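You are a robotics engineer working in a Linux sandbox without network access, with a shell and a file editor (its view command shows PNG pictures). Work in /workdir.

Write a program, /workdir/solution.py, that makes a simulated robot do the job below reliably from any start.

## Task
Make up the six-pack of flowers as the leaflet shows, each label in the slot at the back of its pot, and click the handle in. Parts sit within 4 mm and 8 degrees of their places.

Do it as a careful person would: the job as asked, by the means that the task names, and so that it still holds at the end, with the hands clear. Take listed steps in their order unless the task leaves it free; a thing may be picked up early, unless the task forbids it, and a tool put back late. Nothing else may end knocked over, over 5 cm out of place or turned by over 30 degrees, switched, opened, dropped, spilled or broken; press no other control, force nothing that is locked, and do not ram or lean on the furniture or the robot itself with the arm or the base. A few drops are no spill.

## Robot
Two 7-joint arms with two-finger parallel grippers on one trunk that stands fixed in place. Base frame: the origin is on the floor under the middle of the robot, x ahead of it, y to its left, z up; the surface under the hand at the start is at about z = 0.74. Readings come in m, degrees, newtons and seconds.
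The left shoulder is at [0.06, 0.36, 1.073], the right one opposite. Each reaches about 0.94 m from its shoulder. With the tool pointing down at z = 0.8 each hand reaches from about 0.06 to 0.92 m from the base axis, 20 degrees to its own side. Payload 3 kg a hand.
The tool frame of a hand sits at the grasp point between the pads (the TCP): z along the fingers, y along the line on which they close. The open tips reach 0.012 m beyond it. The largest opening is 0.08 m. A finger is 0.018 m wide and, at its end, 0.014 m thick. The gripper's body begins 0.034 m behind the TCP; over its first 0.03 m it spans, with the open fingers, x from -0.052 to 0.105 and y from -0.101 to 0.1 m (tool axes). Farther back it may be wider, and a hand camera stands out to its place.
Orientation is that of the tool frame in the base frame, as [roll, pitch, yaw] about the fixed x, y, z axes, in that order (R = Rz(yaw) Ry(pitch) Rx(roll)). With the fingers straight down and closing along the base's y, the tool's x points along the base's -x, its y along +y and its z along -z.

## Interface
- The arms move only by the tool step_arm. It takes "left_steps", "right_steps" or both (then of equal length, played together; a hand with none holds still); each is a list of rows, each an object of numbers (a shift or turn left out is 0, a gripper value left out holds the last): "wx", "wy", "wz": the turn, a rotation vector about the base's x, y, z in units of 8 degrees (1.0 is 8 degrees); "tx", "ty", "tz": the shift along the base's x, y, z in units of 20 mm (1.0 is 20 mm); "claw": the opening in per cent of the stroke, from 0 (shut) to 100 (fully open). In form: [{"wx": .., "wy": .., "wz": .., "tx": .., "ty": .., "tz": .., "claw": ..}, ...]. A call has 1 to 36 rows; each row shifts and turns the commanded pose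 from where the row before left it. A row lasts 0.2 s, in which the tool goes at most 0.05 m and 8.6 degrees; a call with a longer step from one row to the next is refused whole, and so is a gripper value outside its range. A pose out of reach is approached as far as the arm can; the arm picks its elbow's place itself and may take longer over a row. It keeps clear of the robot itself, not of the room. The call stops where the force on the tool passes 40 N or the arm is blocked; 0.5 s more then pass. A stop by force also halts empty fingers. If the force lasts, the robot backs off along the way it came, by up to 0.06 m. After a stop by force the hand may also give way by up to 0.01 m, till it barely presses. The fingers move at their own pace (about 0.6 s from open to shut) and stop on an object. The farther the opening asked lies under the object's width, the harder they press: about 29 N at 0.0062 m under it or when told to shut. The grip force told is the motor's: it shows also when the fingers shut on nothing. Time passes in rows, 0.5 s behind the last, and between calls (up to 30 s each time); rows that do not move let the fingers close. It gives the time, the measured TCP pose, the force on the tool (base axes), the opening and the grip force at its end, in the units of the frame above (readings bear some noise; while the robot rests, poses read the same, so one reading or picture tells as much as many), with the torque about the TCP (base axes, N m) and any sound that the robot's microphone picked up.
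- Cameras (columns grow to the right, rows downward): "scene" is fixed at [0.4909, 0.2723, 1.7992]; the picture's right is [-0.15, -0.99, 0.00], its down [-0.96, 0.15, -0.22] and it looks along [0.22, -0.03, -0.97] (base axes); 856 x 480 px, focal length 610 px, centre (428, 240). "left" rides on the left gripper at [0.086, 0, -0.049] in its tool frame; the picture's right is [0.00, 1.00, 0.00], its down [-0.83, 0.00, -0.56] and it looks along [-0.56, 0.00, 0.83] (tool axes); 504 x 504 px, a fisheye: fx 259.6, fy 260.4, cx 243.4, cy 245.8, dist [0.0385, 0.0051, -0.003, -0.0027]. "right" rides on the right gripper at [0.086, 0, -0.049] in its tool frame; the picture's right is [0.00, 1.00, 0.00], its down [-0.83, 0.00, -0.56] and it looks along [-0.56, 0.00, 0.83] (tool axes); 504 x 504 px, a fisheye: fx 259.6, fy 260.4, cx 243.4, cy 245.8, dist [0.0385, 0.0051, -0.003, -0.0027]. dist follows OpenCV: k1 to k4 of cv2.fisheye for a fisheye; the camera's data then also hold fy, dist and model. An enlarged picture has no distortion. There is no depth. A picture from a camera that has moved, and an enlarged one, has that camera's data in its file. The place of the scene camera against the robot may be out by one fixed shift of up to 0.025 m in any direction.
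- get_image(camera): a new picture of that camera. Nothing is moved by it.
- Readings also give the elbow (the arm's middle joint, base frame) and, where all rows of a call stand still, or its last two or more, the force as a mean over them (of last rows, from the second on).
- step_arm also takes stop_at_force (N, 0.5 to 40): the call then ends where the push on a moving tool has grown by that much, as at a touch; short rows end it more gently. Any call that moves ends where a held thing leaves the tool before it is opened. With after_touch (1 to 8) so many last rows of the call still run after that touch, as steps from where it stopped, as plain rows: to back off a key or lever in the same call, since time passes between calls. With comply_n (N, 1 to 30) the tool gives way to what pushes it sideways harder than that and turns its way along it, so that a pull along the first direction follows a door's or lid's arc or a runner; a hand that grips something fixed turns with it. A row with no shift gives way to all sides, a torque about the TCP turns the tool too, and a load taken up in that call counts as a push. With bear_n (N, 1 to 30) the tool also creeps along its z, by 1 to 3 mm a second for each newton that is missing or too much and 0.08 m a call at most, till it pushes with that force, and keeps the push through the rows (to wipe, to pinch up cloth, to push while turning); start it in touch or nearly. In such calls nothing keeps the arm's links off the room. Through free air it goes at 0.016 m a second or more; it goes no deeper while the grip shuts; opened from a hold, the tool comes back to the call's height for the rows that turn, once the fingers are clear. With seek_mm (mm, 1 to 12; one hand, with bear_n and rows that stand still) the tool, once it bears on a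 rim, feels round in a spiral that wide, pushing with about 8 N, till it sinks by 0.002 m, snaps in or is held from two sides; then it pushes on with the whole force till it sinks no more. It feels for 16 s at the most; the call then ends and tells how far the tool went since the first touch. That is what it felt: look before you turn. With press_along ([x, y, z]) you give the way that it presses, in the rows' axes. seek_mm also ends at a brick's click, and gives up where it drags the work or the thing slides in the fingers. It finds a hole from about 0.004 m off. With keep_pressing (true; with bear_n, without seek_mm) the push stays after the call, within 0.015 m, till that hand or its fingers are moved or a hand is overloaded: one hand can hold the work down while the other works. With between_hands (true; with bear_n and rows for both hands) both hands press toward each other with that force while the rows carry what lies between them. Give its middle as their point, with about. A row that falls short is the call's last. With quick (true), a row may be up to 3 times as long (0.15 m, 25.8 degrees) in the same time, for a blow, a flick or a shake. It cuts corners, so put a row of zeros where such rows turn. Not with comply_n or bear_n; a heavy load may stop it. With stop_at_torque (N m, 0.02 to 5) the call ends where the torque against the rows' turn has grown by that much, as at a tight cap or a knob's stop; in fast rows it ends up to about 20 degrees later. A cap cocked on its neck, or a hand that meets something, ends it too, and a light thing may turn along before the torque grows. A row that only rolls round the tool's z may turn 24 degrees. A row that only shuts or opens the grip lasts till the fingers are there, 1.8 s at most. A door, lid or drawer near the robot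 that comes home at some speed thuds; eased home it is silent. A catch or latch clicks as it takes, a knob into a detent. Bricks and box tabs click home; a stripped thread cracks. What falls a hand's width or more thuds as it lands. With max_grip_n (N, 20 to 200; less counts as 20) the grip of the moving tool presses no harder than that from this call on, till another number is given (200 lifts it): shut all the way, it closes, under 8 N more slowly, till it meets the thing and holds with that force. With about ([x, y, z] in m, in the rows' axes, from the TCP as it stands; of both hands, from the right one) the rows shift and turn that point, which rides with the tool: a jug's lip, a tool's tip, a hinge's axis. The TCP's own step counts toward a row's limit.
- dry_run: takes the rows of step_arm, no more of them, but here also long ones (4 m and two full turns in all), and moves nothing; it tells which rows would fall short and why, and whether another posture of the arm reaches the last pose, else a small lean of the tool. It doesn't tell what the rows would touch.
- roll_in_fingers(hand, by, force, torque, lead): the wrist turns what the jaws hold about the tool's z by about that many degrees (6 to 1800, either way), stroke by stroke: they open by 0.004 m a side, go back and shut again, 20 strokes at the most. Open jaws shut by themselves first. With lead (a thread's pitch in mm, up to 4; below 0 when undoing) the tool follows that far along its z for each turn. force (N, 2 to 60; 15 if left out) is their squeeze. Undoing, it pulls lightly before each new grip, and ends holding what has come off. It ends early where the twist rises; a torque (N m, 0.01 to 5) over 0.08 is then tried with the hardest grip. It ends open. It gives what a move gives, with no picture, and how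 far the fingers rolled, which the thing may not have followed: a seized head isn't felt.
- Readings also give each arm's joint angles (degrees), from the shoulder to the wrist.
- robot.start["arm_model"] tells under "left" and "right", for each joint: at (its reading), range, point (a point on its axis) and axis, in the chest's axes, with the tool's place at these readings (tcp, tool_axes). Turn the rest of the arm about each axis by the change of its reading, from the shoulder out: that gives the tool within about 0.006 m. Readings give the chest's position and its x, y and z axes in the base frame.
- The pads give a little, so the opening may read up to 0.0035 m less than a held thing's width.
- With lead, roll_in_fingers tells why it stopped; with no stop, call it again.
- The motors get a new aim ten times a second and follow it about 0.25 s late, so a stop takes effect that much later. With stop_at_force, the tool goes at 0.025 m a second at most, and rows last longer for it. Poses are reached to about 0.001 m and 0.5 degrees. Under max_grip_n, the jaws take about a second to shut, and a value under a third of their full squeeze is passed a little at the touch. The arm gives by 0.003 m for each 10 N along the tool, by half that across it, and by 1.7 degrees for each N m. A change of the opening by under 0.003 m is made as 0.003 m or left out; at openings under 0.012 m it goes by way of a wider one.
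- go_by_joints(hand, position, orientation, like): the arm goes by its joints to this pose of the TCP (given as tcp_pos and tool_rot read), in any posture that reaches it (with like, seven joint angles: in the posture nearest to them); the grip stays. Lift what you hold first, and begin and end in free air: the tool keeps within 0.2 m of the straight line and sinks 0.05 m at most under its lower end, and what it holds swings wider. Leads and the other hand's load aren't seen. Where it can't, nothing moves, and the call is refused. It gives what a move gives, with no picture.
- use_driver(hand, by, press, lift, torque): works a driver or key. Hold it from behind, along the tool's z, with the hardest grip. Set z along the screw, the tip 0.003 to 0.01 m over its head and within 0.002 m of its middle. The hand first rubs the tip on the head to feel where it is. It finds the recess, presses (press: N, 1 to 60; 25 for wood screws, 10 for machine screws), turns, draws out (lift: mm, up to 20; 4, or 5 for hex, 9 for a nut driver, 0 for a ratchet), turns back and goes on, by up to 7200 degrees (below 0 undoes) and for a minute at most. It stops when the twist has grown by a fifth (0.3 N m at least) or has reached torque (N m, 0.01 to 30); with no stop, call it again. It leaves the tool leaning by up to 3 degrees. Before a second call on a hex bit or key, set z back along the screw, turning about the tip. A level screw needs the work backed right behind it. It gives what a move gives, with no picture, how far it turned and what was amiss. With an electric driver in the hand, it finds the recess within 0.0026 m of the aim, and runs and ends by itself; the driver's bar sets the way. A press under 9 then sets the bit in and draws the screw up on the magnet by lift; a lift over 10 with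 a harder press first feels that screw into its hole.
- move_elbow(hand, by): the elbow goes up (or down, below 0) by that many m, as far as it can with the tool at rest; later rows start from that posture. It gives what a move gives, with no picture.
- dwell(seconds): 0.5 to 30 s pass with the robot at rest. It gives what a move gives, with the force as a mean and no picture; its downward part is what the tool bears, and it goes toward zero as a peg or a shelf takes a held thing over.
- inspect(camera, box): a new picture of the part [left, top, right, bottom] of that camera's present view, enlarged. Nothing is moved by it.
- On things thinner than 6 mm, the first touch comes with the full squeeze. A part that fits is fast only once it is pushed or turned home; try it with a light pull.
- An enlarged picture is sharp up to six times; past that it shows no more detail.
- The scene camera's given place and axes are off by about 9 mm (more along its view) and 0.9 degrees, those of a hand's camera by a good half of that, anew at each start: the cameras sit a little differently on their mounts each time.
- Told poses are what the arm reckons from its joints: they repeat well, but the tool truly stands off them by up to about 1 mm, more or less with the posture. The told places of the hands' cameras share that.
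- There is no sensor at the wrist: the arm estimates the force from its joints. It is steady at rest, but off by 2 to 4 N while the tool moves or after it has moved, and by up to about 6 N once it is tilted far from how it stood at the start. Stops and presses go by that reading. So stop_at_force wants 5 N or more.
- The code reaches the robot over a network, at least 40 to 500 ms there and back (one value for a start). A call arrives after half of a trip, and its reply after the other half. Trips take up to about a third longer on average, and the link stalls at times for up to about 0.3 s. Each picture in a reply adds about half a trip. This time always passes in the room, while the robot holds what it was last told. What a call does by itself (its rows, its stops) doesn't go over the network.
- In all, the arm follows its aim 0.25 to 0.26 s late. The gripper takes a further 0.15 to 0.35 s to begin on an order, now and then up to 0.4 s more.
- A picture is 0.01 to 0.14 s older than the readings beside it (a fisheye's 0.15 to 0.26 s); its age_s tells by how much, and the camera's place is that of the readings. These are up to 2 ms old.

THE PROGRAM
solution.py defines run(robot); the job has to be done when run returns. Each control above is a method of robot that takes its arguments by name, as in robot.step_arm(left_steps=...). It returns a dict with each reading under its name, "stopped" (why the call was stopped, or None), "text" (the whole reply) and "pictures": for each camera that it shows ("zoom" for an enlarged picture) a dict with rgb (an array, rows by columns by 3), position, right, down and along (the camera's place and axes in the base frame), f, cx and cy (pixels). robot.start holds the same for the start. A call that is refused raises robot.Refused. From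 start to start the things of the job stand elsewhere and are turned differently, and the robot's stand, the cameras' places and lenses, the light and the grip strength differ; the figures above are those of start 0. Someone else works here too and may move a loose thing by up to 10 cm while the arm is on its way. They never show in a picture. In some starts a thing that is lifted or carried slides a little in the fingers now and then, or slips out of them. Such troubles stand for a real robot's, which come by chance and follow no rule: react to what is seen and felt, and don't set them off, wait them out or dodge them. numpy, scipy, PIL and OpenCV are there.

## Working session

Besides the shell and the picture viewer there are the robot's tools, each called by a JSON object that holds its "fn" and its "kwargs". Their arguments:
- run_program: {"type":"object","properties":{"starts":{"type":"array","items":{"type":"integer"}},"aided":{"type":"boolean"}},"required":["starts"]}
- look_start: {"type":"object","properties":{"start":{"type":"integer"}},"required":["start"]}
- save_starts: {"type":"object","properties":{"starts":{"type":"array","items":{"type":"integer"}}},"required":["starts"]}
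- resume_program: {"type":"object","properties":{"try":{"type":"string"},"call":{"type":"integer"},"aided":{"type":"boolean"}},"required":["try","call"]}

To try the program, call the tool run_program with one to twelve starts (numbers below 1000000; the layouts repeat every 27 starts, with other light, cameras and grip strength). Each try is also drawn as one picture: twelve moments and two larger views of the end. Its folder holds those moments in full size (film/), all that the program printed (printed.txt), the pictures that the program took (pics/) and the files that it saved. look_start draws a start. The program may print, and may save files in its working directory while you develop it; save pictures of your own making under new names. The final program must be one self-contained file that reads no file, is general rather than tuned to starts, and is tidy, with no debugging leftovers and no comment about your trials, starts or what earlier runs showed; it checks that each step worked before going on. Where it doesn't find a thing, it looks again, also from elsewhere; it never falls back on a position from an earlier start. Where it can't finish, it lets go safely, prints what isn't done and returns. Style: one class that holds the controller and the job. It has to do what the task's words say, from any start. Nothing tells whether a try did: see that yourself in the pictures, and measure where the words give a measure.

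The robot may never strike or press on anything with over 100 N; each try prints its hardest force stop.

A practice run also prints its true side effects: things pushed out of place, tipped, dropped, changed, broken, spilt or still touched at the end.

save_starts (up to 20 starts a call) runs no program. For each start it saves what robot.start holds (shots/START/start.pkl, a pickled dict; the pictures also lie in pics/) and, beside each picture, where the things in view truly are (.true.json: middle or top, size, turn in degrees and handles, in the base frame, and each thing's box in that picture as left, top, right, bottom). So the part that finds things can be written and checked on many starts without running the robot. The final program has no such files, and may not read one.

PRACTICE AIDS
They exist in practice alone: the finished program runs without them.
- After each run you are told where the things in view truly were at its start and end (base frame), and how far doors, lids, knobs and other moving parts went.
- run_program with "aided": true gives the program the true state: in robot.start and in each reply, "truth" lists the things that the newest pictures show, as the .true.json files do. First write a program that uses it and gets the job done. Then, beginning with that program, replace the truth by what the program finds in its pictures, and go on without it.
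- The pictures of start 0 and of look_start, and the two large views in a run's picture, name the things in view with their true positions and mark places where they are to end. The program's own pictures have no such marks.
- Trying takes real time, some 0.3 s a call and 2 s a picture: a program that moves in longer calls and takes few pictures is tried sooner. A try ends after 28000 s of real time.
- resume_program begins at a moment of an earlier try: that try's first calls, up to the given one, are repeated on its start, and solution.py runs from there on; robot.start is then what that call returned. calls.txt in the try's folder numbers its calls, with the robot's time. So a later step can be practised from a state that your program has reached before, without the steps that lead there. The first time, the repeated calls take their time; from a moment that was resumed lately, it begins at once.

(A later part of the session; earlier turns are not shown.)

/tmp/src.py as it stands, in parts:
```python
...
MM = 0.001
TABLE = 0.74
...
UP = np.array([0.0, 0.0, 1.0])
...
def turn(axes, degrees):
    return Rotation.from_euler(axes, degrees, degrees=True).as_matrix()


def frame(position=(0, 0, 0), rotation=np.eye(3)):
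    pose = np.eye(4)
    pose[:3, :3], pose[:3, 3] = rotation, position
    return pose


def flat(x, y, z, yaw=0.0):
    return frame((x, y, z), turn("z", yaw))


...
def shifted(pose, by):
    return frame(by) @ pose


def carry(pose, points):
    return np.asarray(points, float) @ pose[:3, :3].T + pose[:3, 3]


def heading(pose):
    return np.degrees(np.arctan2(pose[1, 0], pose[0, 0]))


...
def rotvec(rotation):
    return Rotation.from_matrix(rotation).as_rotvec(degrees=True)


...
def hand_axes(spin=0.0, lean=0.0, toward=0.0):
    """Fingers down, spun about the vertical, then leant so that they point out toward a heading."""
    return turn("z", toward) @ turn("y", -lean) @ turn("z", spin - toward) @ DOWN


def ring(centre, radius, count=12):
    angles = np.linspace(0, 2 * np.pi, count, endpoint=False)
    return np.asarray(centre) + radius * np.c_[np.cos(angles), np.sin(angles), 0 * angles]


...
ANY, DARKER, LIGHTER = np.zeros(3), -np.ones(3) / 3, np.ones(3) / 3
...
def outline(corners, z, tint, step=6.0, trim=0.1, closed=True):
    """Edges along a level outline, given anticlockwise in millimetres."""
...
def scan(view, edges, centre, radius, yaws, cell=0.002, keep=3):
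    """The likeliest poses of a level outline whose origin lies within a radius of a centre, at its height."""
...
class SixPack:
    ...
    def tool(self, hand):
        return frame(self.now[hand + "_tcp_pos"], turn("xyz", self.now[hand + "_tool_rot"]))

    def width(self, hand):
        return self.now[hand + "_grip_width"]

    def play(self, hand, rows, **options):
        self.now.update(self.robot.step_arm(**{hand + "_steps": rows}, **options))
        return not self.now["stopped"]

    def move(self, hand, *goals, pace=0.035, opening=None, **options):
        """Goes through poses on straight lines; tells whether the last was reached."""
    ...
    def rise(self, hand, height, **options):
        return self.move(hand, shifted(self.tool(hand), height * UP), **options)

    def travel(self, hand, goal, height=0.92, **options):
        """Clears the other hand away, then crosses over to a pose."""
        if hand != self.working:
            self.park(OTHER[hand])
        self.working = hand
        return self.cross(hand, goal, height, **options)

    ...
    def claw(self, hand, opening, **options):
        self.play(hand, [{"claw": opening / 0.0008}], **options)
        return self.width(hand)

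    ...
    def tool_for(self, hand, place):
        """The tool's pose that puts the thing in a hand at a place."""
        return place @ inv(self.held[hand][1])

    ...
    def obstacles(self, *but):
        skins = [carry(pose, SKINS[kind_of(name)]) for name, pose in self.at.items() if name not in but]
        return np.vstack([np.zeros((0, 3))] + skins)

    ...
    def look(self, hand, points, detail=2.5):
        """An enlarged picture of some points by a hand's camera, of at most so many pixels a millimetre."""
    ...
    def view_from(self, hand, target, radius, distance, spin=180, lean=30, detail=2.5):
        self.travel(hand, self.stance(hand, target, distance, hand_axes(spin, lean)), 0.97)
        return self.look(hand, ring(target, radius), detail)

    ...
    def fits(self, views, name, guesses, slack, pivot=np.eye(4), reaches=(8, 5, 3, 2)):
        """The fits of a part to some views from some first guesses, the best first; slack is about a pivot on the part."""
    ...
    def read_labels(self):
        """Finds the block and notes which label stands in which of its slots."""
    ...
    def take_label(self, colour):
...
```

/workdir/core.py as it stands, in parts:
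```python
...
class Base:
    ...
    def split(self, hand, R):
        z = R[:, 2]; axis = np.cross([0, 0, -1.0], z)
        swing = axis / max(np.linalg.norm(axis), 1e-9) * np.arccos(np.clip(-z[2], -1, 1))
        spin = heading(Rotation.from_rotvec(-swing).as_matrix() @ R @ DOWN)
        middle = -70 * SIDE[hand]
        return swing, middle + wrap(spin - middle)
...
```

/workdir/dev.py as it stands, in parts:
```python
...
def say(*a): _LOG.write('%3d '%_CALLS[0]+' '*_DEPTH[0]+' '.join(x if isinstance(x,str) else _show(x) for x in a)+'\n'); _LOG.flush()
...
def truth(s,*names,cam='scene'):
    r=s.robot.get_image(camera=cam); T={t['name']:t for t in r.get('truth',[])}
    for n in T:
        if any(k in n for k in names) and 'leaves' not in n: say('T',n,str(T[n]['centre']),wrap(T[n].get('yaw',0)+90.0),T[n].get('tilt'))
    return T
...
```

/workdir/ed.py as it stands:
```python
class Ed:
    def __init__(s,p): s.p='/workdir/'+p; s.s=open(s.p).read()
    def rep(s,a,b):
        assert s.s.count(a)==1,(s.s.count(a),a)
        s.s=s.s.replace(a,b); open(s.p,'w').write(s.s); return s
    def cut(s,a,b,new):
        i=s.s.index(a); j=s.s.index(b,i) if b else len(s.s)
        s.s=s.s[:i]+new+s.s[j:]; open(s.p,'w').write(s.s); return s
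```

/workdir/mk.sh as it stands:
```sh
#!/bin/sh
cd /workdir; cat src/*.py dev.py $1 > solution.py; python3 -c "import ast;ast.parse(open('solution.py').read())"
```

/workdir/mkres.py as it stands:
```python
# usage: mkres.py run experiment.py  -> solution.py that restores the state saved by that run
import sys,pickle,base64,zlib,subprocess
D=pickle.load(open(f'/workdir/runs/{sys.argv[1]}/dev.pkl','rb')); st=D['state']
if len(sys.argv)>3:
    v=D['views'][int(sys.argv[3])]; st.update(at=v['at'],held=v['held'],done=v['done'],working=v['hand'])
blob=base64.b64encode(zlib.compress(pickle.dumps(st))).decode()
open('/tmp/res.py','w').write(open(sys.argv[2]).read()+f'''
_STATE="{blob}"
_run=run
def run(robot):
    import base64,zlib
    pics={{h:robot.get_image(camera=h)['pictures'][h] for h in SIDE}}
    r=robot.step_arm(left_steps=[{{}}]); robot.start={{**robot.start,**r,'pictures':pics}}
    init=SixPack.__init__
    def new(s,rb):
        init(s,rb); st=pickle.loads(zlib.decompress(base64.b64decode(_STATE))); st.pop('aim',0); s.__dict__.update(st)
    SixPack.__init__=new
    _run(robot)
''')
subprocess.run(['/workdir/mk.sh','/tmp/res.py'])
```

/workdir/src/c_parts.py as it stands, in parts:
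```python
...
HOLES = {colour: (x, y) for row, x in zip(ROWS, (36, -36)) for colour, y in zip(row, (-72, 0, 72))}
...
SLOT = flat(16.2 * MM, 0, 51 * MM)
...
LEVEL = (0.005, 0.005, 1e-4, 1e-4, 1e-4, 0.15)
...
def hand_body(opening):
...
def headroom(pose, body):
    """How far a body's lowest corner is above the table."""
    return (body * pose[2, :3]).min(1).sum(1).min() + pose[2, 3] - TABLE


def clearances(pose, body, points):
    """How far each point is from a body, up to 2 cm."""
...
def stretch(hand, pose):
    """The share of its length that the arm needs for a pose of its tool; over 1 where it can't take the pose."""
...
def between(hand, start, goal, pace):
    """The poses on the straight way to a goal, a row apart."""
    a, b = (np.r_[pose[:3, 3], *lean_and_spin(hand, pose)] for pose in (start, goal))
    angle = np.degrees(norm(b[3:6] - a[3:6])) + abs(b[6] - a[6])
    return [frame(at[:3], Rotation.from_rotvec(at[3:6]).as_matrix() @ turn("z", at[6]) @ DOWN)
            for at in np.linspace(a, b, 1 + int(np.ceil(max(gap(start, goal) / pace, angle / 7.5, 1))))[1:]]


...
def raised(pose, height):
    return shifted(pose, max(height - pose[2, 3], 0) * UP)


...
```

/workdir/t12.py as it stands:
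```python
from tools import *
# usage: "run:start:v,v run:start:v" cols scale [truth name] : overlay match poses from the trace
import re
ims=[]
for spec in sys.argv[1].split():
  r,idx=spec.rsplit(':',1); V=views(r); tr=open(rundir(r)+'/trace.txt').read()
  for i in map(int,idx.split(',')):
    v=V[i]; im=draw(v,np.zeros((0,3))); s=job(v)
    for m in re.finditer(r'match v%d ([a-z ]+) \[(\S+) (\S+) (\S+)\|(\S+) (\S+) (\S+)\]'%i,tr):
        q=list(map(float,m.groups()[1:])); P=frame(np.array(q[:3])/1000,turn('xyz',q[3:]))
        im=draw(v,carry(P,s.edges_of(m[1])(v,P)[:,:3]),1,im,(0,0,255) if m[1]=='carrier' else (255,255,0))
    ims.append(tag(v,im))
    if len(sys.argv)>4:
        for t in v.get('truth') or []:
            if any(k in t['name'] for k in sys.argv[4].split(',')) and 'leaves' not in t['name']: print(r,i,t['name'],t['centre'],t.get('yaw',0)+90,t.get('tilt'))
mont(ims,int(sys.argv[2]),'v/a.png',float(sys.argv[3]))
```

{"fn": "resume_program", "kwargs": {"try": "036_start83", "call": 295, "aided": true}}

```text
start 83: the program ran to its end; ended at 671 s after 47 calls; force stops 2, the hardest at 49 N; side effects: none; picture: runs/037_start83/film.png
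truly, at the start (base frame, m): plant carrier middle [0.746, 0.203, 0.758], turned -88.0 degrees; pot deck middle [0.727, 0.504, 0.758], turned -96.0 degrees; red flower middle [0.859, -0.078, 0.768], turned -92.0 degrees; red label middle [0.611, -0.034, 0.78], turned -86.0 degrees; yellow flower middle [0.736, -0.18, 0.768], turned -105.0 degrees; yellow label middle [0.666, -0.085, 0.78], turned -86.0 degrees; purple flower middle [0.764, 0.005, 0.768], turned -73.0 degrees; purple label middle [0.658, 0.025, 0.78], turned -86.0 degrees; white flower middle [0.826, -0.167, 0.768], turned -114.0 degrees; white label middle [0.618, -0.089, 0.78], turned -86.0 degrees; orange flower middle [0.757, -0.073, 0.768], turned -96.0 degrees; orange label middle [0.61, 0.021, 0.78], turned -86.0 degrees; pink flower middle [0.879, -0.002, 0.768], turned -94.0 degrees; pink label middle [0.662, -0.03, 0.78], turned -86.0 degrees; carrier handle middle [0.876, 0.46, 0.819], turned -88.0 degrees; yellow flower leaves middle [0.733, -0.177, 0.822], turned to 0.0 degrees (shut 0.0, open 75.0)
truly, at the end (base frame, m): plant carrier middle [0.746, 0.203, 0.758], turned -88.0 degrees; pot deck middle [0.746, 0.203, 0.771], turned -87.0 degrees; red flower middle [0.778, 0.276, 0.773], turned -88.0 degrees; red label middle [0.794, 0.276, 0.809], turned -88.0 degrees; yellow flower middle [0.781, 0.205, 0.773], turned -88.0 degrees; yellow label middle [0.797, 0.206, 0.809], turned -88.0 degrees; purple flower middle [0.786, 0.133, 0.773], turned -88.0 degrees; purple label middle [0.801, 0.133, 0.809], turned -87.0 degrees; white flower middle [0.707, 0.274, 0.773], turned -87.0 degrees; white label middle [0.74, 0.031, 0.741], turned -43.0 degrees; orange flower middle [0.709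, 0.201, 0.773], turned -88.0 degrees; orange label middle [0.726, 0.201, 0.809], turned -88.0 degrees; pink flower middle [0.713, 0.13, 0.773], turned -87.0 degrees; pink label middle [0.731, 0.133, 0.809], turned -87.0 degrees; carrier handle middle [0.876, 0.46, 0.819], turned -88.0 degrees; pink flower leaves middle [0.708, 0.13, 0.827], turned to -0.0 degrees (shut 0.0, open 75.0)
truly, parts that move: yellow flower leaves turns from 0 (shut) to 75 (open) degrees: 0 at the start, 0 to 0 on the way, 0 at the end; purple flower leaves turns from 0 (shut) to 75 (open) degrees: -0 at the start, -0 to -0 on the way, -0 at the end; orange flower leaves turns from 0 (shut) to 75 (open) degrees: -0 at the start, -0 to -0 on the way, -0 at the end; white flower leaves turns from 0 (shut) to 75 (open) degrees: -0 at the start, -0 to -0 on the way, -0 at the end; red flower leaves turns from 0 (shut) to 75 (open) degrees: 0 at the start, 0 to 0 on the way, 0 at the end; pink flower leaves turns from 0 (shut) to 75 (open) degrees: -0 at the start, -0.2 to 2.3 on the way, -0 at the end
```

```bash
cd /workdir && sed 's/  */ /g' runs/037_start83/trace.txt | cut -c1-190; python3 t12.py "037:83:0,1,2,3,4,5,6,7,8" 3 0.7
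```

```text
 1 T white label [0.74, 0.031, 0.741] 47 90
 3 label [715.3 5.5 740.8|-40.6 90.0 6.9] 0.6262 0.5852
 3 grip [752.4 46.1 752.0|180.0 -0.0 47.5] 0.9489 180
 5 move left STOP [752.2 45.7 765.9|-179.7 0.0 47.5] err [-0.2 -0.4 19.9] F [-0.6 -0.1 0.5] w 0.0334 2 (left hand): touch; the commanded pose now li
 5 touch [752.2 45.7 765.9|-179.7 0.0 47.5] [-0.6 -0.1 0.5]
 6 claw left 0 -> 0
 8 w 0
 9 T white label [0.74, 0.031, 0.741] 47 90
 12 claw left 0.04 -> 0.0399
 14 T white label [0.74, 0.031, 0.741] 47 90
 16 label [714.6 5.6 740.8|-29.7 90.0 17.0] 0.585 0.5814
 16 grip [756.5 50.0 755.1|-180.0 -30.0 -133.3] 2 0
 18 move left SHORT [750.2 56.6 815.3|176.3 -27.6 -132.0] err [-6.3 6.6 30.2] F [ 5. -0.3 31.9] w 0.035 
 19 move left STOP [749.0 58.3 814.1|175.1 -27.1 -131.4] err [-7.5 8.3 29. ] F [ 1.4 -2.5 -1.1] w 0.035 1 (left hand): the force on the tool passed its limit at 49 N (the readings are from a
 20 move left STOP [750.1 57.2 814.8|175.7 -27.2 -131.7] err [-6.4 7.2 65.7] F [ 1.6 -1.3 0.8] w 0.035 1 (left hand): touch; the commanded pose now li
 20 touch [750.1 57.2 814.8|175.7 -27.2 -131.7] [ 1.6 -1.3 0.8]
 21 claw left 0 -> 0
 23 w 0
 24 T white label [0.74, 0.031, 0.741] 47 90
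 27 claw left 0.04 -> 0.0399
 29 T white label [0.74, 0.031, 0.741] 47 90
 32 label [714.9 6.0 740.8|-49.5 90.0 -2.8] 0.5839 0.5736
 32 grip [758.4 52.2 755.2|-180.0 -45.0 -133.3] 2 0
 34 move left SHORT [732.8 66.7 826.0|177.6 -42.6 -132.1] err [-25.6 14.5 40.8] F [ 5.4 -3.5 31.6] w 0.035 
 35 move left SHORT [733.0 66.2 825.8|177.6 -42.4 -131.9] err [-25.4 14. 40.6] F [ 3.3 -2.9 34.9] w 0.035 
 36 move left STOP [733.2 65.5 825.5|176.7 -41.6 -131.3] err [-25.2 13.3 76.3] F [-0.3 -1.1 5. ] w 0.035 2 (left hand): the force on the tool passed its limit at 40 N (the readings are from 
 36 touch [733.2 65.5 825.5|176.7 -41.6 -131.3] [-0.3 -1.1 5. ]
 37 claw left 0 -> 0
 39 w 0
 40 T white label [0.74, 0.031, 0.741] 47 90
 43 claw left 0.04 -> 0.0399
 44 end (deck yellow purple red white pink orange purple label) {left[2.3 0.5 9.9|0.2 0.2 0.4] right[-2.3 -1.8 -10.9|-0.9 -0.1 0.0]} clock 670.6
```

View /workdir/v/a.png

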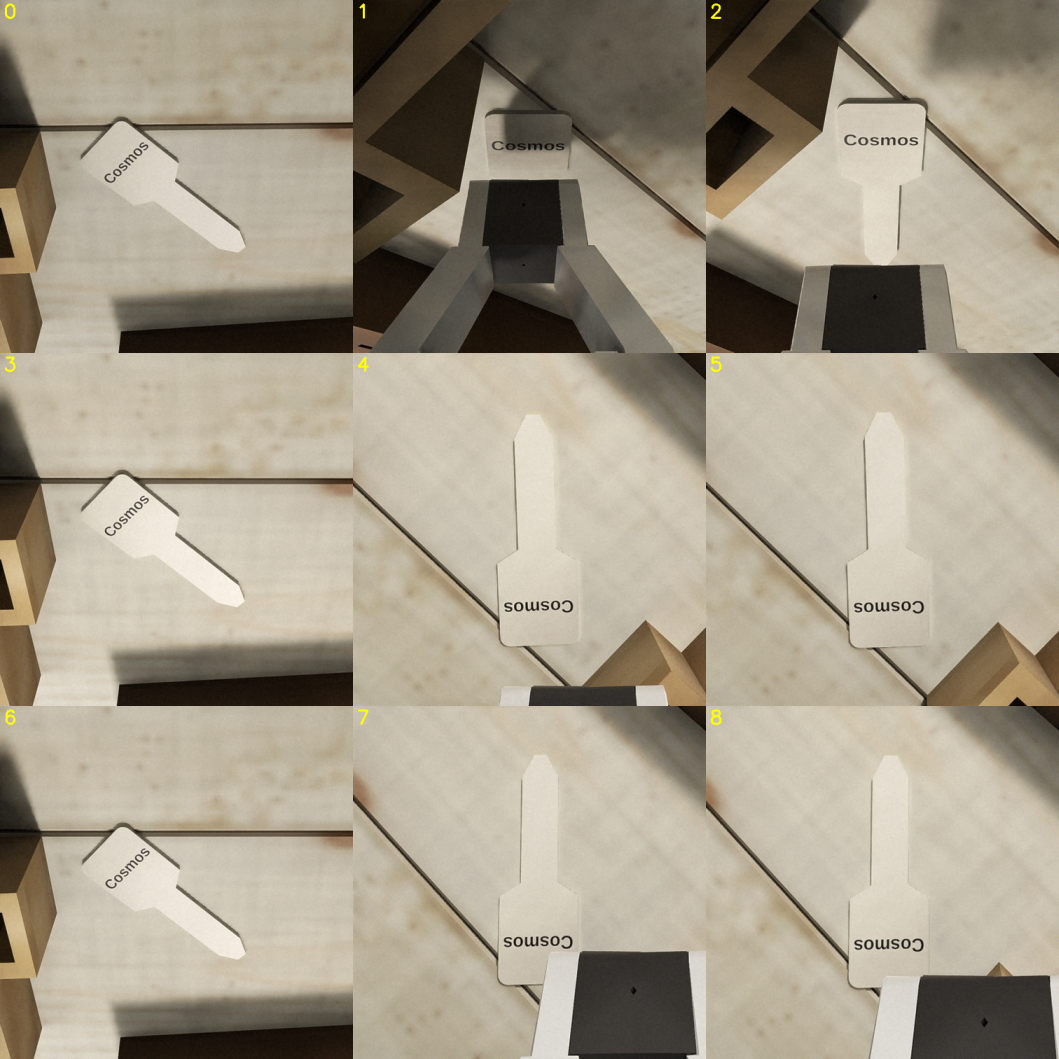

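```bash
cd /workdir && cat > ex2.py <<'E'
def drop_on_way(s,hand,goal,rng,height=0.92,lo=0.1):
    a=s.tool(hand); path=[a]
    for g in (raised(a,height),raised(goal,height),goal): path+=between(hand,path[-1],g,0.045)
    k=int(rng.uniform(lo,1)*(len(path)-3))
    steps=[np.r_[(b[:3,3]-a[:3,3])/0.02,rotvec(b[:3,:3]@a[:3,:3].T)/8] for a,b in zip(path,path[1:])]
    rows=[dict(zip(("tx","ty","tz","wx","wy","wz"),st.tolist())) for st in steps][:k+3]
    rows[k]['claw']=(s.width(hand)+0.005)/0.0008; s.play(hand,rows); say('DROP',s.held[hand][0],path[k+2])
def experiment(s):
    rng=np.random.default_rng(int(s.tool('left')[0,3]*1e5)); s.read_labels()
    for c in HOLES:
        if not s.take_label(c): continue
        drop_on_way(s,'left',s.tool_for('left',shifted(s.at[c]@SLOT,0.012*UP)),rng); del s.held['left']
    for t in (s.at['carrier'][:3,3],s.at['block'][:3,3]):
        for spin,lean in ((180,30),(0,0),(-90,0)): s.view_from('left',t+.03*UP,0.19,0.3,spin,lean)
    truth(s,'label')
E
for k in 80 81 86; do grep -n "read_labels" runs/036_start$k/trace.txt; grep -B4 "read_labels" runs/036_start$k/trace.txt | grep -o "match v[0-9]*"; done
```

```text
183:172 > read_labels
match v59
193:183 > read_labels
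match v61
200:187 > read_labels
match v63
```

```bash
cd /workdir && python3 - <<'E'
from ed import Ed
e=Ed('mkres.py')
e.rep("st.pop('aim',0);","st.pop('aim',0); st.pop('chance',0);")
e.rep("    v=D['views'][int(sys.argv[3])]; st.update(at=v['at'],held=v['held'],done=v['done'],working=v['hand'])",
"    v=D['views'][int(sys.argv[3])]; st.update(at=v['at'],held=v['held'],done=v['done'],working=v['hand'])\n    if len(sys.argv)>4: st['done']=v['done']+sys.argv[4].split(',')")
E
for k in 80 81 86; do grep -B9 "read_labels" runs/036_start$k/trace.txt | grep "> put_pot"; done; python3 mkres.py 036_start80 ex2.py 59 $(grep -B12 read_labels runs/036_start80/trace.txt | grep "> put_pot" | tail -n 1 | awk '{print $4}')
```

```text
(no output)
```

{"fn": "resume_program", "kwargs": {"try": "036_start80", "call": 172, "aided": true}}

```text
start 80: the program ran to its end; ended at 462 s after 60 calls; force stops 0; side effects: none; picture: runs/038_start80/film.png
truly, at the start (base frame, m): plant carrier middle [0.752, 0.216, 0.758], turned -82.0 degrees; pot deck middle [0.65, 0.498, 0.758], turned -97.0 degrees; red flower middle [0.847, -0.073, 0.768], turned -74.0 degrees; red label middle [0.595, -0.045, 0.78], turned -76.0 degrees; yellow flower middle [0.755, -0.203, 0.768], turned -99.0 degrees; yellow label middle [0.658, -0.086, 0.78], turned -76.0 degrees; purple flower middle [0.736, 0.014, 0.768], turned -82.0 degrees; purple label middle [0.63, 0.021, 0.78], turned -76.0 degrees; white flower middle [0.866, -0.165, 0.768], turned -116.0 degrees; white label middle [0.611, -0.097, 0.78], turned -76.0 degrees; orange flower middle [0.736, -0.07, 0.768], turned -77.0 degrees; orange label middle [0.584, 0.009, 0.78], turned -76.0 degrees; pink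 flower middle [0.824, 0.007, 0.768], turned -80.0 degrees; pink label middle [0.644, -0.032, 0.78], turned -76.0 degrees; carrier handle middle [0.789, 0.506, 0.819], turned -87.0 degrees; yellow flower leaves middle [0.752, -0.201, 0.822], turned to 0.0 degrees (shut 0.0, open 75.0)
truly, at the end (base frame, m): plant carrier middle [0.752, 0.216, 0.758], turned -82.0 degrees; pot deck middle [0.752, 0.216, 0.771], turned -82.0 degrees; red flower middle [0.777, 0.292, 0.773], turned -82.0 degrees; red label middle [0.634, 0.013, 0.785], turned -78.0 degrees; yellow flower middle [0.788, 0.221, 0.773], turned -82.0 degrees; yellow label middle [0.784, 0.172, 0.802], turned 145.0 degrees; purple flower middle [0.798, 0.149, 0.773], turned -82.0 degrees; purple label middle [0.724, 0.072, 0.741], turned -103.0 degrees; white flower middle [0.706, 0.282, 0.773], turned -82.0 degrees; white label middle [0.651, 0.181, 0.741], turned -153.0 degrees; orange flower middle [0.717, 0.21, 0.773], turned -82.0 degrees; orange label middle [0.73, 0.176, 0.774], turned 97.0 degrees; pink flower middle [0.726, 0.139, 0.773], turned -82.0 degrees; pink label middle [0.758, -0.002, 0.741], turned 96.0 degrees; carrier handle middle [0.789, 0.506, 0.819], turned -87.0 degrees; pink flower leaves middle [0.722, 0.138, 0.827], turned to -0.0 degrees (shut 0.0, open 75.0)
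truly, parts that move: yellow flower leaves turns from 0 (shut) to 75 (open) degrees: 0 at the start, 0 to 0 on the way, 0 at the end; purple flower leaves turns from 0 (shut) to 75 (open) degrees: -0 at the start, -0 to -0 on the way, -0 at the end; orange flower leaves turns from 0 (shut) to 75 (open) degrees: -0 at the start, -0 to -0 on the way, -0 at the end; red flower leaves turns from 0 (shut) to 75 (open) degrees: 0 at the start, 0 to 0 on the way, 0 at the end; pink flower leaves turns from 0 (shut) to 75 (open) degrees: -0 at the start, -0 to -0 on the way, -0 at the end; white flower leaves turns from 0 (shut) to 75 (open) degrees: -0 at the start, -0 to -0 on the way, -0 at the end
```

```bash
cd /workdir && grep "DROP\| T " runs/038_start80/trace.txt | sed 's/  */ /g' | cut -c1-120; python3 t12.py "038:80:7,8,9,10,11,12" 3 0.95
```

```text
 9 DROP purple label [720.7 85.5 920.0|-180.0 -0.1 100.9]
 16 DROP yellow label [785.2 183.0 920.0|-180.0 0.0 98.3]
 23 DROP red label [640.4 30.3 920.0|179.7 0.3 102.9]
 30 DROP pink label [682.1 36.6 920.0|-179.9 0.1 101.5]
 37 DROP orange label [732.0 212.3 920.0|180.0 -0.3 97.5]
 44 DROP white label [697.5 198.9 920.0|180.0 0.2 99.1]
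 57 T red label [0.634, 0.013, 0.785] 12 23
 57 T yellow label [0.784, 0.172, 0.802] -125 90
 57 T purple label [0.724, 0.072, 0.741] -13 90
 57 T white label [0.651, 0.181, 0.741] -63 90
 57 T orange label [0.73, 0.176, 0.774] -173 90
 57 T pink label [0.758, -0.002, 0.741] -174 90
```

View /workdir/v/a.png

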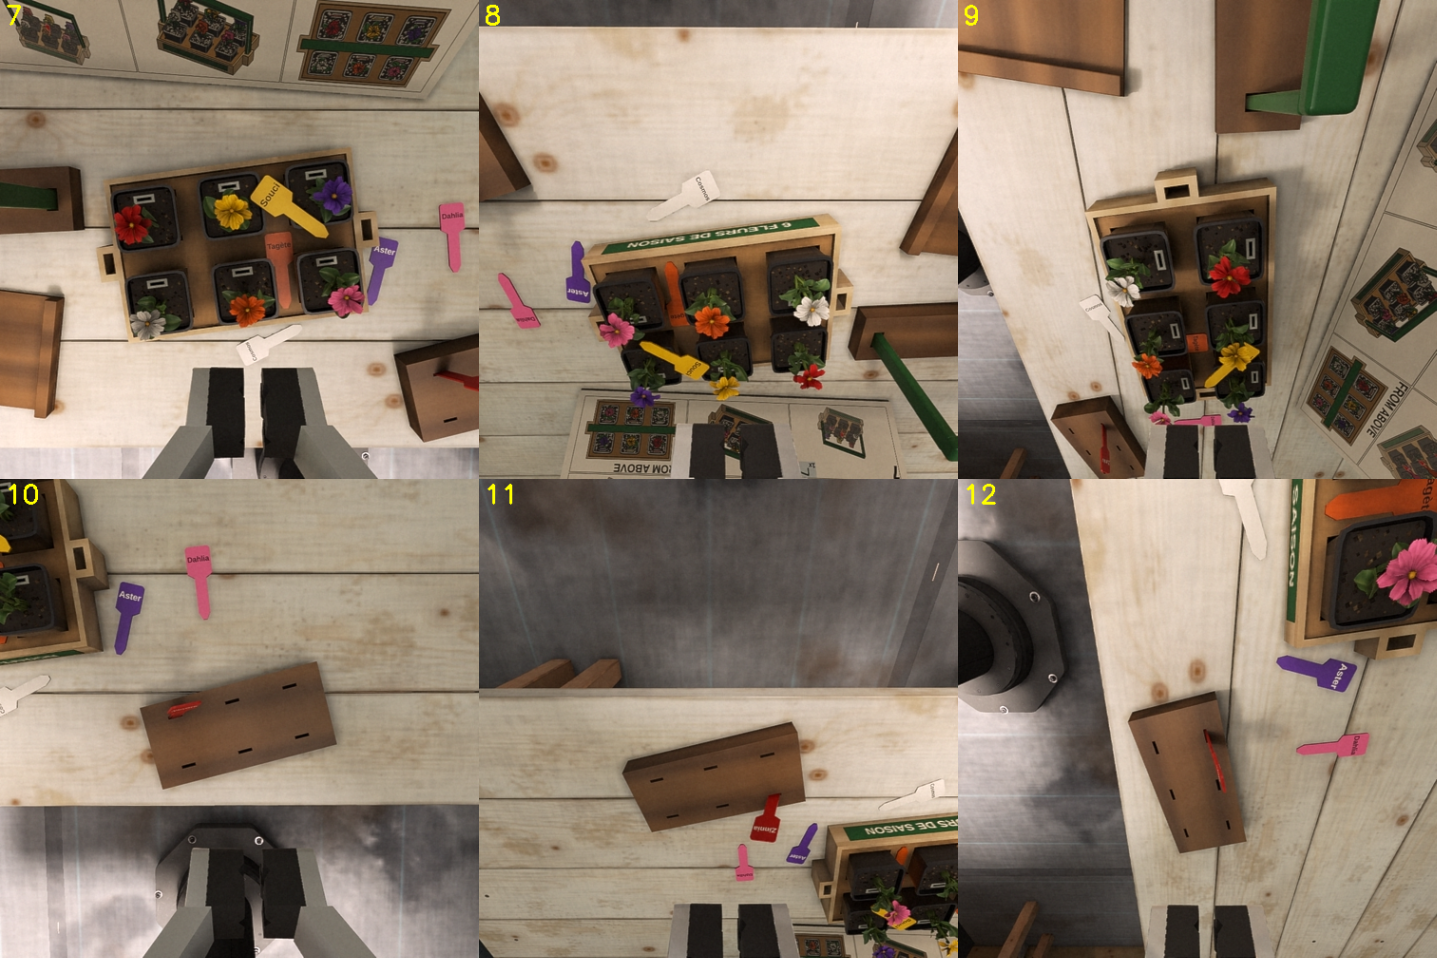

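```bash
cd /workdir && tail -n 2 runs/038_start80/calls.txt; cat > ex1.py <<'E'
FLAT_LABEL=frame((-0.035,0,0.0008),turn('y',90))
def see(s,name,c,hand='left'):
    v=s.view_from(hand,np.r_[c[:2],TABLE],0.07,0.22,180,0,4)
    F=s.fits([v],name,[flat(c[0]+dx,c[1]+dy,TABLE,y)@FLAT_LABEL for y in range(0,360,10) for dx,dy,_ in ring((0,0,0),.004,3)],LEVEL,inv(FLAT_LABEL))
    base=F[0][0]@inv(FLAT_LABEL); say('label',base,F[0][1]); return base
def ok(s,hand,g,w):
    r=clearances(g,hand_body(w),s.obstacles()).min(); say('room',g,r,stretch(hand,g)); assert r>.003 and stretch(hand,g)<1
def experiment(s):
    for c in HOLES: s.at.pop(c+' label',None)
    n='pink label'; b=see(s,n,np.array((.758,-.002)))
    g=b@frame((0,0,.0136),hand_axes(90)); ok(s,'right',g,.02)
    s.travel('right',shifted(g,.02*UP),opening=.02)
    s.move('right',shifted(g,-.006*UP),stop_at_force=6); say('touch',s.tool('right'),np.array(s.now['right_force']))
    t=s.tool('right'); e=flat(.78,-.1,t[2,3],0)@frame(rotation=hand_axes(-80)); ok(s,'right',e,.02)
    s.move('right',e,pace=.01,bear_n=6); say('end',s.tool('right'),np.array(s.now['right_force']))
    s.rise('right',.05); c=e[:3,3]
    for lean,along in ((0,55),(25,55),(45,55),(45,35)):
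        b=see(s,n,c,'right'); c=b[:3,3]
        g=b@frame(((along-35)*MM,0,0),hand_axes(0,lean,180))
        g=shifted(g,-headroom(g,hand_body(.034))*UP)
        g=shifted(g,-(carry(g,(-0.009*(lean>0),0,.012))-carry(b,((along-35)*MM,0,0)))*(1,1,0)); ok(s,'right',g,.034)
        s.travel('right',shifted(g,.02*UP),opening=.034)
        s.move('right',shifted(g,-.006*UP),stop_at_force=5)
        say('touch',s.tool('right'),np.array(s.now['right_force']))
        s.claw('right',0,max_grip_n=20)
        s.look('right',ring(c,.05),5)
        s.rise('right',.03,pace=.005)
        say('w',s.width('right')); truth(s,n,cam='right')
        s.rise('right',-.029,pace=.005,stop_at_force=5)
        s.claw('right',.04); s.rise('right',.05)
E
python3 mkres.py 038_start80 ex1.py
```

```text
231 461.5 s inspect
232 461.6 s get_image
```

{"fn": "resume_program", "kwargs": {"try": "038_start80", "call": 232, "aided": true}}

```text
start 80: the program ran to its end; ended at 484 s after 8 calls; force stops 0; side effects: pack label pink is still touched; picture: runs/039_start80/film.png
truly, at the start (base frame, m): plant carrier middle [0.752, 0.216, 0.758], turned -82.0 degrees; pot deck middle [0.65, 0.498, 0.758], turned -97.0 degrees; red flower middle [0.847, -0.073, 0.768], turned -74.0 degrees; red label middle [0.595, -0.045, 0.78], turned -76.0 degrees; yellow flower middle [0.755, -0.203, 0.768], turned -99.0 degrees; yellow label middle [0.658, -0.086, 0.78], turned -76.0 degrees; purple flower middle [0.736, 0.014, 0.768], turned -82.0 degrees; purple label middle [0.63, 0.021, 0.78], turned -76.0 degrees; white flower middle [0.866, -0.165, 0.768], turned -116.0 degrees; white label middle [0.611, -0.097, 0.78], turned -76.0 degrees; orange flower middle [0.736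, -0.07, 0.768], turned -77.0 degrees; orange label middle [0.584, 0.009, 0.78], turned -76.0 degrees; pink flower middle [0.824, 0.007, 0.768], turned -80.0 degrees; pink label middle [0.644, -0.032, 0.78], turned -76.0 degrees; carrier handle middle [0.789, 0.506, 0.819], turned -87.0 degrees; yellow flower leaves middle [0.752, -0.201, 0.822], turned to 0.0 degrees (shut 0.0, open 75.0)
truly, at the end (base frame, m): plant carrier middle [0.752, 0.216, 0.758], turned -82.0 degrees; pot deck middle [0.752, 0.216, 0.771], turned -82.0 degrees; red flower middle [0.777, 0.292, 0.773], turned -82.0 degrees; red label middle [0.729, 0.087, 0.76], turned -75.0 degrees; yellow flower middle [0.788, 0.221, 0.773], turned -82.0 degrees; yellow label middle [0.786, 0.182, 0.774], turned -76.0 degrees; purple flower middle [0.798, 0.149, 0.773], turned -82.0 degrees; purple label middle [0.722, 0.055, 0.741], turned 70.0 degrees; white flower middle [0.706, 0.282, 0.773], turned -82.0 degrees; white label middle [0.624, 0.193, 0.741], turned -162.0 degrees; orange flower middle [0.717, 0.21, 0.773], turned -82.0 degrees; orange label middle [0.73, 0.175, 0.775], turned 104.0 degrees; pink flower middle [0.726, 0.139, 0.773], turned -82.0 degrees; pink label middle [0.767, -0.012, 0.741], turned -62.0 degrees; carrier handle middle [0.789, 0.506, 0.819], turned -87.0 degrees; label block middle [0.62, -0.039, 0.752], turned -76.0 degrees
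truly, parts that move: yellow flower leaves turns from 0 (shut) to 75 (open) degrees: 0 at the start, 0 to 0 on the way, 0 at the end; white flower leaves turns from 0 (shut) to 75 (open) degrees: -0 at the start, -0 to -0 on the way, -0 at the end; pink flower leaves turns from 0 (shut) to 75 (open) degrees: -0 at the start, -0 to -0 on the way, -0 at the end; orange flower leaves turns from 0 (shut) to 75 (open) degrees: -0 at the start, -0 to -0 on the way, -0 at the end; red flower leaves turns from 0 (shut) to 75 (open) degrees: 0 at the start, 0 to 0 on the way, 0 at the end
                                    ^^^^^^^^^^^^^^^^^^^^^^^^^^^^
AssertionError
```

```bash
cd /workdir && sed 's/  */ /g' runs/039_start80/trace.txt | cut -c1-150
```

```text
 2 label [759.2 -2.5 740.0|-0.0 0.0 27.6] 0.28
 2 room [759.2 -2.5 753.6|180.0 -0.0 -62.4] 0.01236 0.983
 5 move right STOP [760.4 -1.9 753.8|180.0 -0.1 -62.4] err [1.2 0.6 6.2] F [-0.8 1.5 1.7] w 0.0198 2 (right hand): touch; the commanded pose now l
 5 touch [760.4 -1.9 753.8|180.0 -0.1 -62.4] [-0.8 1.5 1.7]
 5 room [780.0 -100.0 753.8|180.0 0.0 100.0] 0.01198 2
 5 Traceback (most recent call last):
 File "solution.py", line 1570, in run
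 try: (globals().get('experiment') or SixPack.work)(s)
 ~~~~~~~~~~~~~~~~~~~~~~~~~~~~~~~~~~~~~~~~~~~~~^^^
 File "solution.py", line 1590, in experiment
 t=s.tool('right'); e=flat(.78,-.1,t[2,3],0)@frame(rotation=hand_axes(-80)); ok(s,'right',e,.02)
 ~~^^^^^^^^^^^^^^^^^
 File "solution.py", line 1583, in ok
 r=clearances(g,hand_body(w),s.obstacles()).min(); say('room',g,r,stretch(hand,g)); assert r>.003 and stretch(hand,g)<1
 ^^^^^^^^^^^^^^^^^^^^^^^^^^^^
AssertionError

 5 end (deck yellow purple red pink orange white) {left[-3.9 -5.5 -0.2|0.5 0.1 0.2] right[-4.6 6.5 -2.6|-0.1 -0.7 0.2]} clock 483.9
```

```bash
cd /workdir && python3 - <<'E'
from ed import Ed
e=Ed('ex1.py')
e.cut("def see(","def ok(",'''LABEL_TOP=outline([(-35,-2.5),(-28,-5.6),(5,-5.6),(9,-12),(35,-12),(35,12),(9,12),(5,5.6),(-28,5.6),(-35,2.5)],1.6,ANY,4,0.2)
def see(s,name,c,hand='left'):
    v=s.view_from(hand,np.r_[c[:2],TABLE],0.07,0.22,180,0,4)
    F=s.fits([v],name,[g@FLAT_LABEL for g in scan(v,LABEL_TOP,np.r_[c[:2],TABLE],0.02,np.arange(0,360,6),0.001)],LEVEL,inv(FLAT_LABEL))
    base=F[0][0]@inv(FLAT_LABEL); say('label',base,F[0][1]); return base
''')
e.rep("np.array((.758,-.002))","np.array((.767,-.012))")
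e.rep("    g=b@frame((0,0,.0136),hand_axes(90)); ok(s,'right',g,.02)\n",'''    for k,(spin,to) in enumerate(((90,flat(.75,-.14,TABLE,heading(b))),(-90,flat(.75,-.14,TABLE,180)))):
      G=frame((0,0,.0136),hand_axes(spin)); g=b@G; ok(s,'right',g,.02)
''')
e.cut("    s.travel('right',shifted(g,.02*UP),opening=.02)","    for lean",'''      s.travel('right',shifted(g,.02*UP),opening=.02)
      s.move('right',shifted(g,-.006*UP),stop_at_force=6); say('touch',s.tool('right'),np.array(s.now['right_force']))
      t=s.tool('right'); e=to@G; e[2,3]=t[2,3]; ok(s,'right',e,.02)
      s.move('right',e,pace=.01,bear_n=6); say('end',s.tool('right'),np.array(s.now['right_force']))
      s.rise('right',.05); c=e[:3,3]; b=see(s,n,c,'right')
''')
E
python3 mkres.py 038_start80 ex1.py
```

```text
(no output)
```

{"fn": "resume_program", "kwargs": {"try": "038_start80", "call": 232, "aided": true}}

```text
start 80: the program ran to its end; ended at 552 s after 43 calls; force stops 0; side effects: none; picture: runs/040_start80/film.png
truly, at the start (base frame, m): plant carrier middle [0.752, 0.216, 0.758], turned -82.0 degrees; pot deck middle [0.65, 0.498, 0.758], turned -97.0 degrees; red flower middle [0.847, -0.073, 0.768], turned -74.0 degrees; red label middle [0.595, -0.045, 0.78], turned -76.0 degrees; yellow flower middle [0.755, -0.203, 0.768], turned -99.0 degrees; yellow label middle [0.658, -0.086, 0.78], turned -76.0 degrees; purple flower middle [0.736, 0.014, 0.768], turned -82.0 degrees; purple label middle [0.63, 0.021, 0.78], turned -76.0 degrees; white flower middle [0.866, -0.165, 0.768], turned -116.0 degrees; white label middle [0.611, -0.097, 0.78], turned -76.0 degrees; orange flower middle [0.736, -0.07, 0.768], turned -77.0 degrees; orange label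 middle [0.584, 0.009, 0.78], turned -76.0 degrees; pink flower middle [0.824, 0.007, 0.768], turned -80.0 degrees; pink label middle [0.644, -0.032, 0.78], turned -76.0 degrees; carrier handle middle [0.789, 0.506, 0.819], turned -87.0 degrees; yellow flower leaves middle [0.752, -0.201, 0.822], turned to 0.0 degrees (shut 0.0, open 75.0)
truly, at the end (base frame, m): plant carrier middle [0.752, 0.216, 0.758], turned -82.0 degrees; pot deck middle [0.752, 0.216, 0.771], turned -82.0 degrees; red flower middle [0.777, 0.292, 0.773], turned -82.0 degrees; red label middle [0.729, 0.087, 0.76], turned -75.0 degrees; yellow flower middle [0.788, 0.221, 0.773], turned -82.0 degrees; yellow label middle [0.786, 0.182, 0.774], turned -76.0 degrees; purple flower middle [0.798, 0.149, 0.773], turned -82.0 degrees; purple label middle [0.722, 0.055, 0.741], turned 70.0 degrees; white flower middle [0.706, 0.282, 0.773], turned -82.0 degrees; white label middle [0.624, 0.193, 0.741], turned -162.0 degrees; orange flower middle [0.717, 0.21, 0.773], turned -82.0 degrees; orange label middle [0.73, 0.175, 0.775], turned 104.0 degrees; pink flower middle [0.726, 0.139, 0.773], turned -82.0 degrees; pink label middle [0.749, -0.141, 0.741], turned 76.0 degrees; carrier handle middle [0.789, 0.506, 0.819], turned -87.0 degrees; label block middle [0.62, -0.039, 0.752], turned -76.0 degrees
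truly, parts that move: yellow flower leaves turns from 0 (shut) to 75 (open) degrees: 0 at the start, 0 to 0 on the way, 0 at the end; pink flower leaves turns from 0 (shut) to 75 (open) degrees: -0 at the start, -0 to -0 on the way, -0 at the end
                                    ^^^^^^^^^^^^^^^^^^^^^^^^^^^^
AssertionError
```

```bash
cd /workdir && sed 's/  */ /g' runs/040_start80/trace.txt | cut -c1-130 | grep -v "claw\|move right STOP"
```

```text
 2 label [764.5 -12.3 740.0|-0.0 -0.0 27.6] 0.8174
 2 room [764.5 -12.3 753.6|-180.0 -0.0 -62.4] 0.01447 0.9835
 5 touch [764.4 -12.4 753.9|180.0 0.1 -62.4] [0.2 0.9 1.4]
 5 room [750.0 -140.0 753.9|180.0 0.0 -62.4] 0.02 0.899
 6 end [750.4 -139.2 753.7|-179.9 0.1 -62.4] [1.1 4.2 5.6]
 9 TRUE pink label [0.751, -0.136, 0.741] 30 tilt 90 was [0.765, -0.012, 0.741]
 9 label [751.1 -136.7 740.0|-0.0 0.0 30.2] 0.8348
 9 room [751.1 -136.7 753.6|-180.0 0.0 120.2] 0.02 0.9019
 12 touch [751.5 -136.5 754.0|-180.0 0.0 120.4] [1.1 2.5 1.6]
 12 room [750.0 -140.0 754.0|180.0 0.0 -90.0] 0.01503 0.899
 13 end [749.8 -139.7 753.9|-179.8 0.2 -89.9] [0.8 2.4 4.4]
 16 label [748.9 -140.4 740.0|0.0 -0.0 166.4] 0.887
 18 label [749.5 -140.2 740.0|0.0 -0.0 166.5] 0.8522
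 18 room [730.0 -135.5 752.0|180.0 0.0 -13.5] 0.02 0.8754
 20 touch [730.2 -135.8 752.4|180.0 0.0 -13.6] [1.7 1.3 1.1]
 23 w 0.023
 24 T pink label [0.749, -0.14, 0.771] 166 90
 29 label [748.8 -141.6 740.0|0.0 -0.0 166.1] 0.8522
 29 room [732.4 -137.5 754.9|180.0 -25.0 -13.9] 0.006002 0.8008
 31 touch [732.7 -137.9 754.8|179.7 -24.9 -13.9] [1.1 1.8 1.1]
 34 w 0.023
 35 T pink label [0.749, -0.141, 0.771] 166 90
 40 label [748.9 -142.5 740.0|0.0 -0.0 165.3] 0.8522
 40 room [727.5 -136.9 755.2|180.0 -45.0 -14.7] 0 0.7691
 40 Traceback (most recent call last):
 File "solution.py", line 1570, in run
 try: (globals().get('experiment') or SixPack.work)(s)
 ~~~~~~~~~~~~~~~~~~~~~~~~~~~~~~~~~~~~~~~~~~~~~^^^
 File "solution.py", line 1599, in experiment
 g=shifted(g,-(carry(g,(-0.009*(lean>0),0,.012))-carry(b,((along-35)*MM,0,0)))*(1,1,0)); ok(s,'right',g,.034)
 ~~^^^^^^^^^^^^^^^^^^
 File "solution.py", line 1584, in ok
 r=clearances(g,hand_body(w),s.obstacles()).min(); say('room',g,r,stretch(hand,g)); assert r>.003 and stretch(hand,g)<1
 ^^^^^^^^^^^^^^^^^^^^^^^^^^^^
AssertionError

 40 end (deck yellow purple red pink orange white) {left[-3.9 -5.5 -0.2|0.5 0.1 0.2] right[-4.6 6.5 -2.6|-0.1 -0.7 0.2]} clock 552
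```

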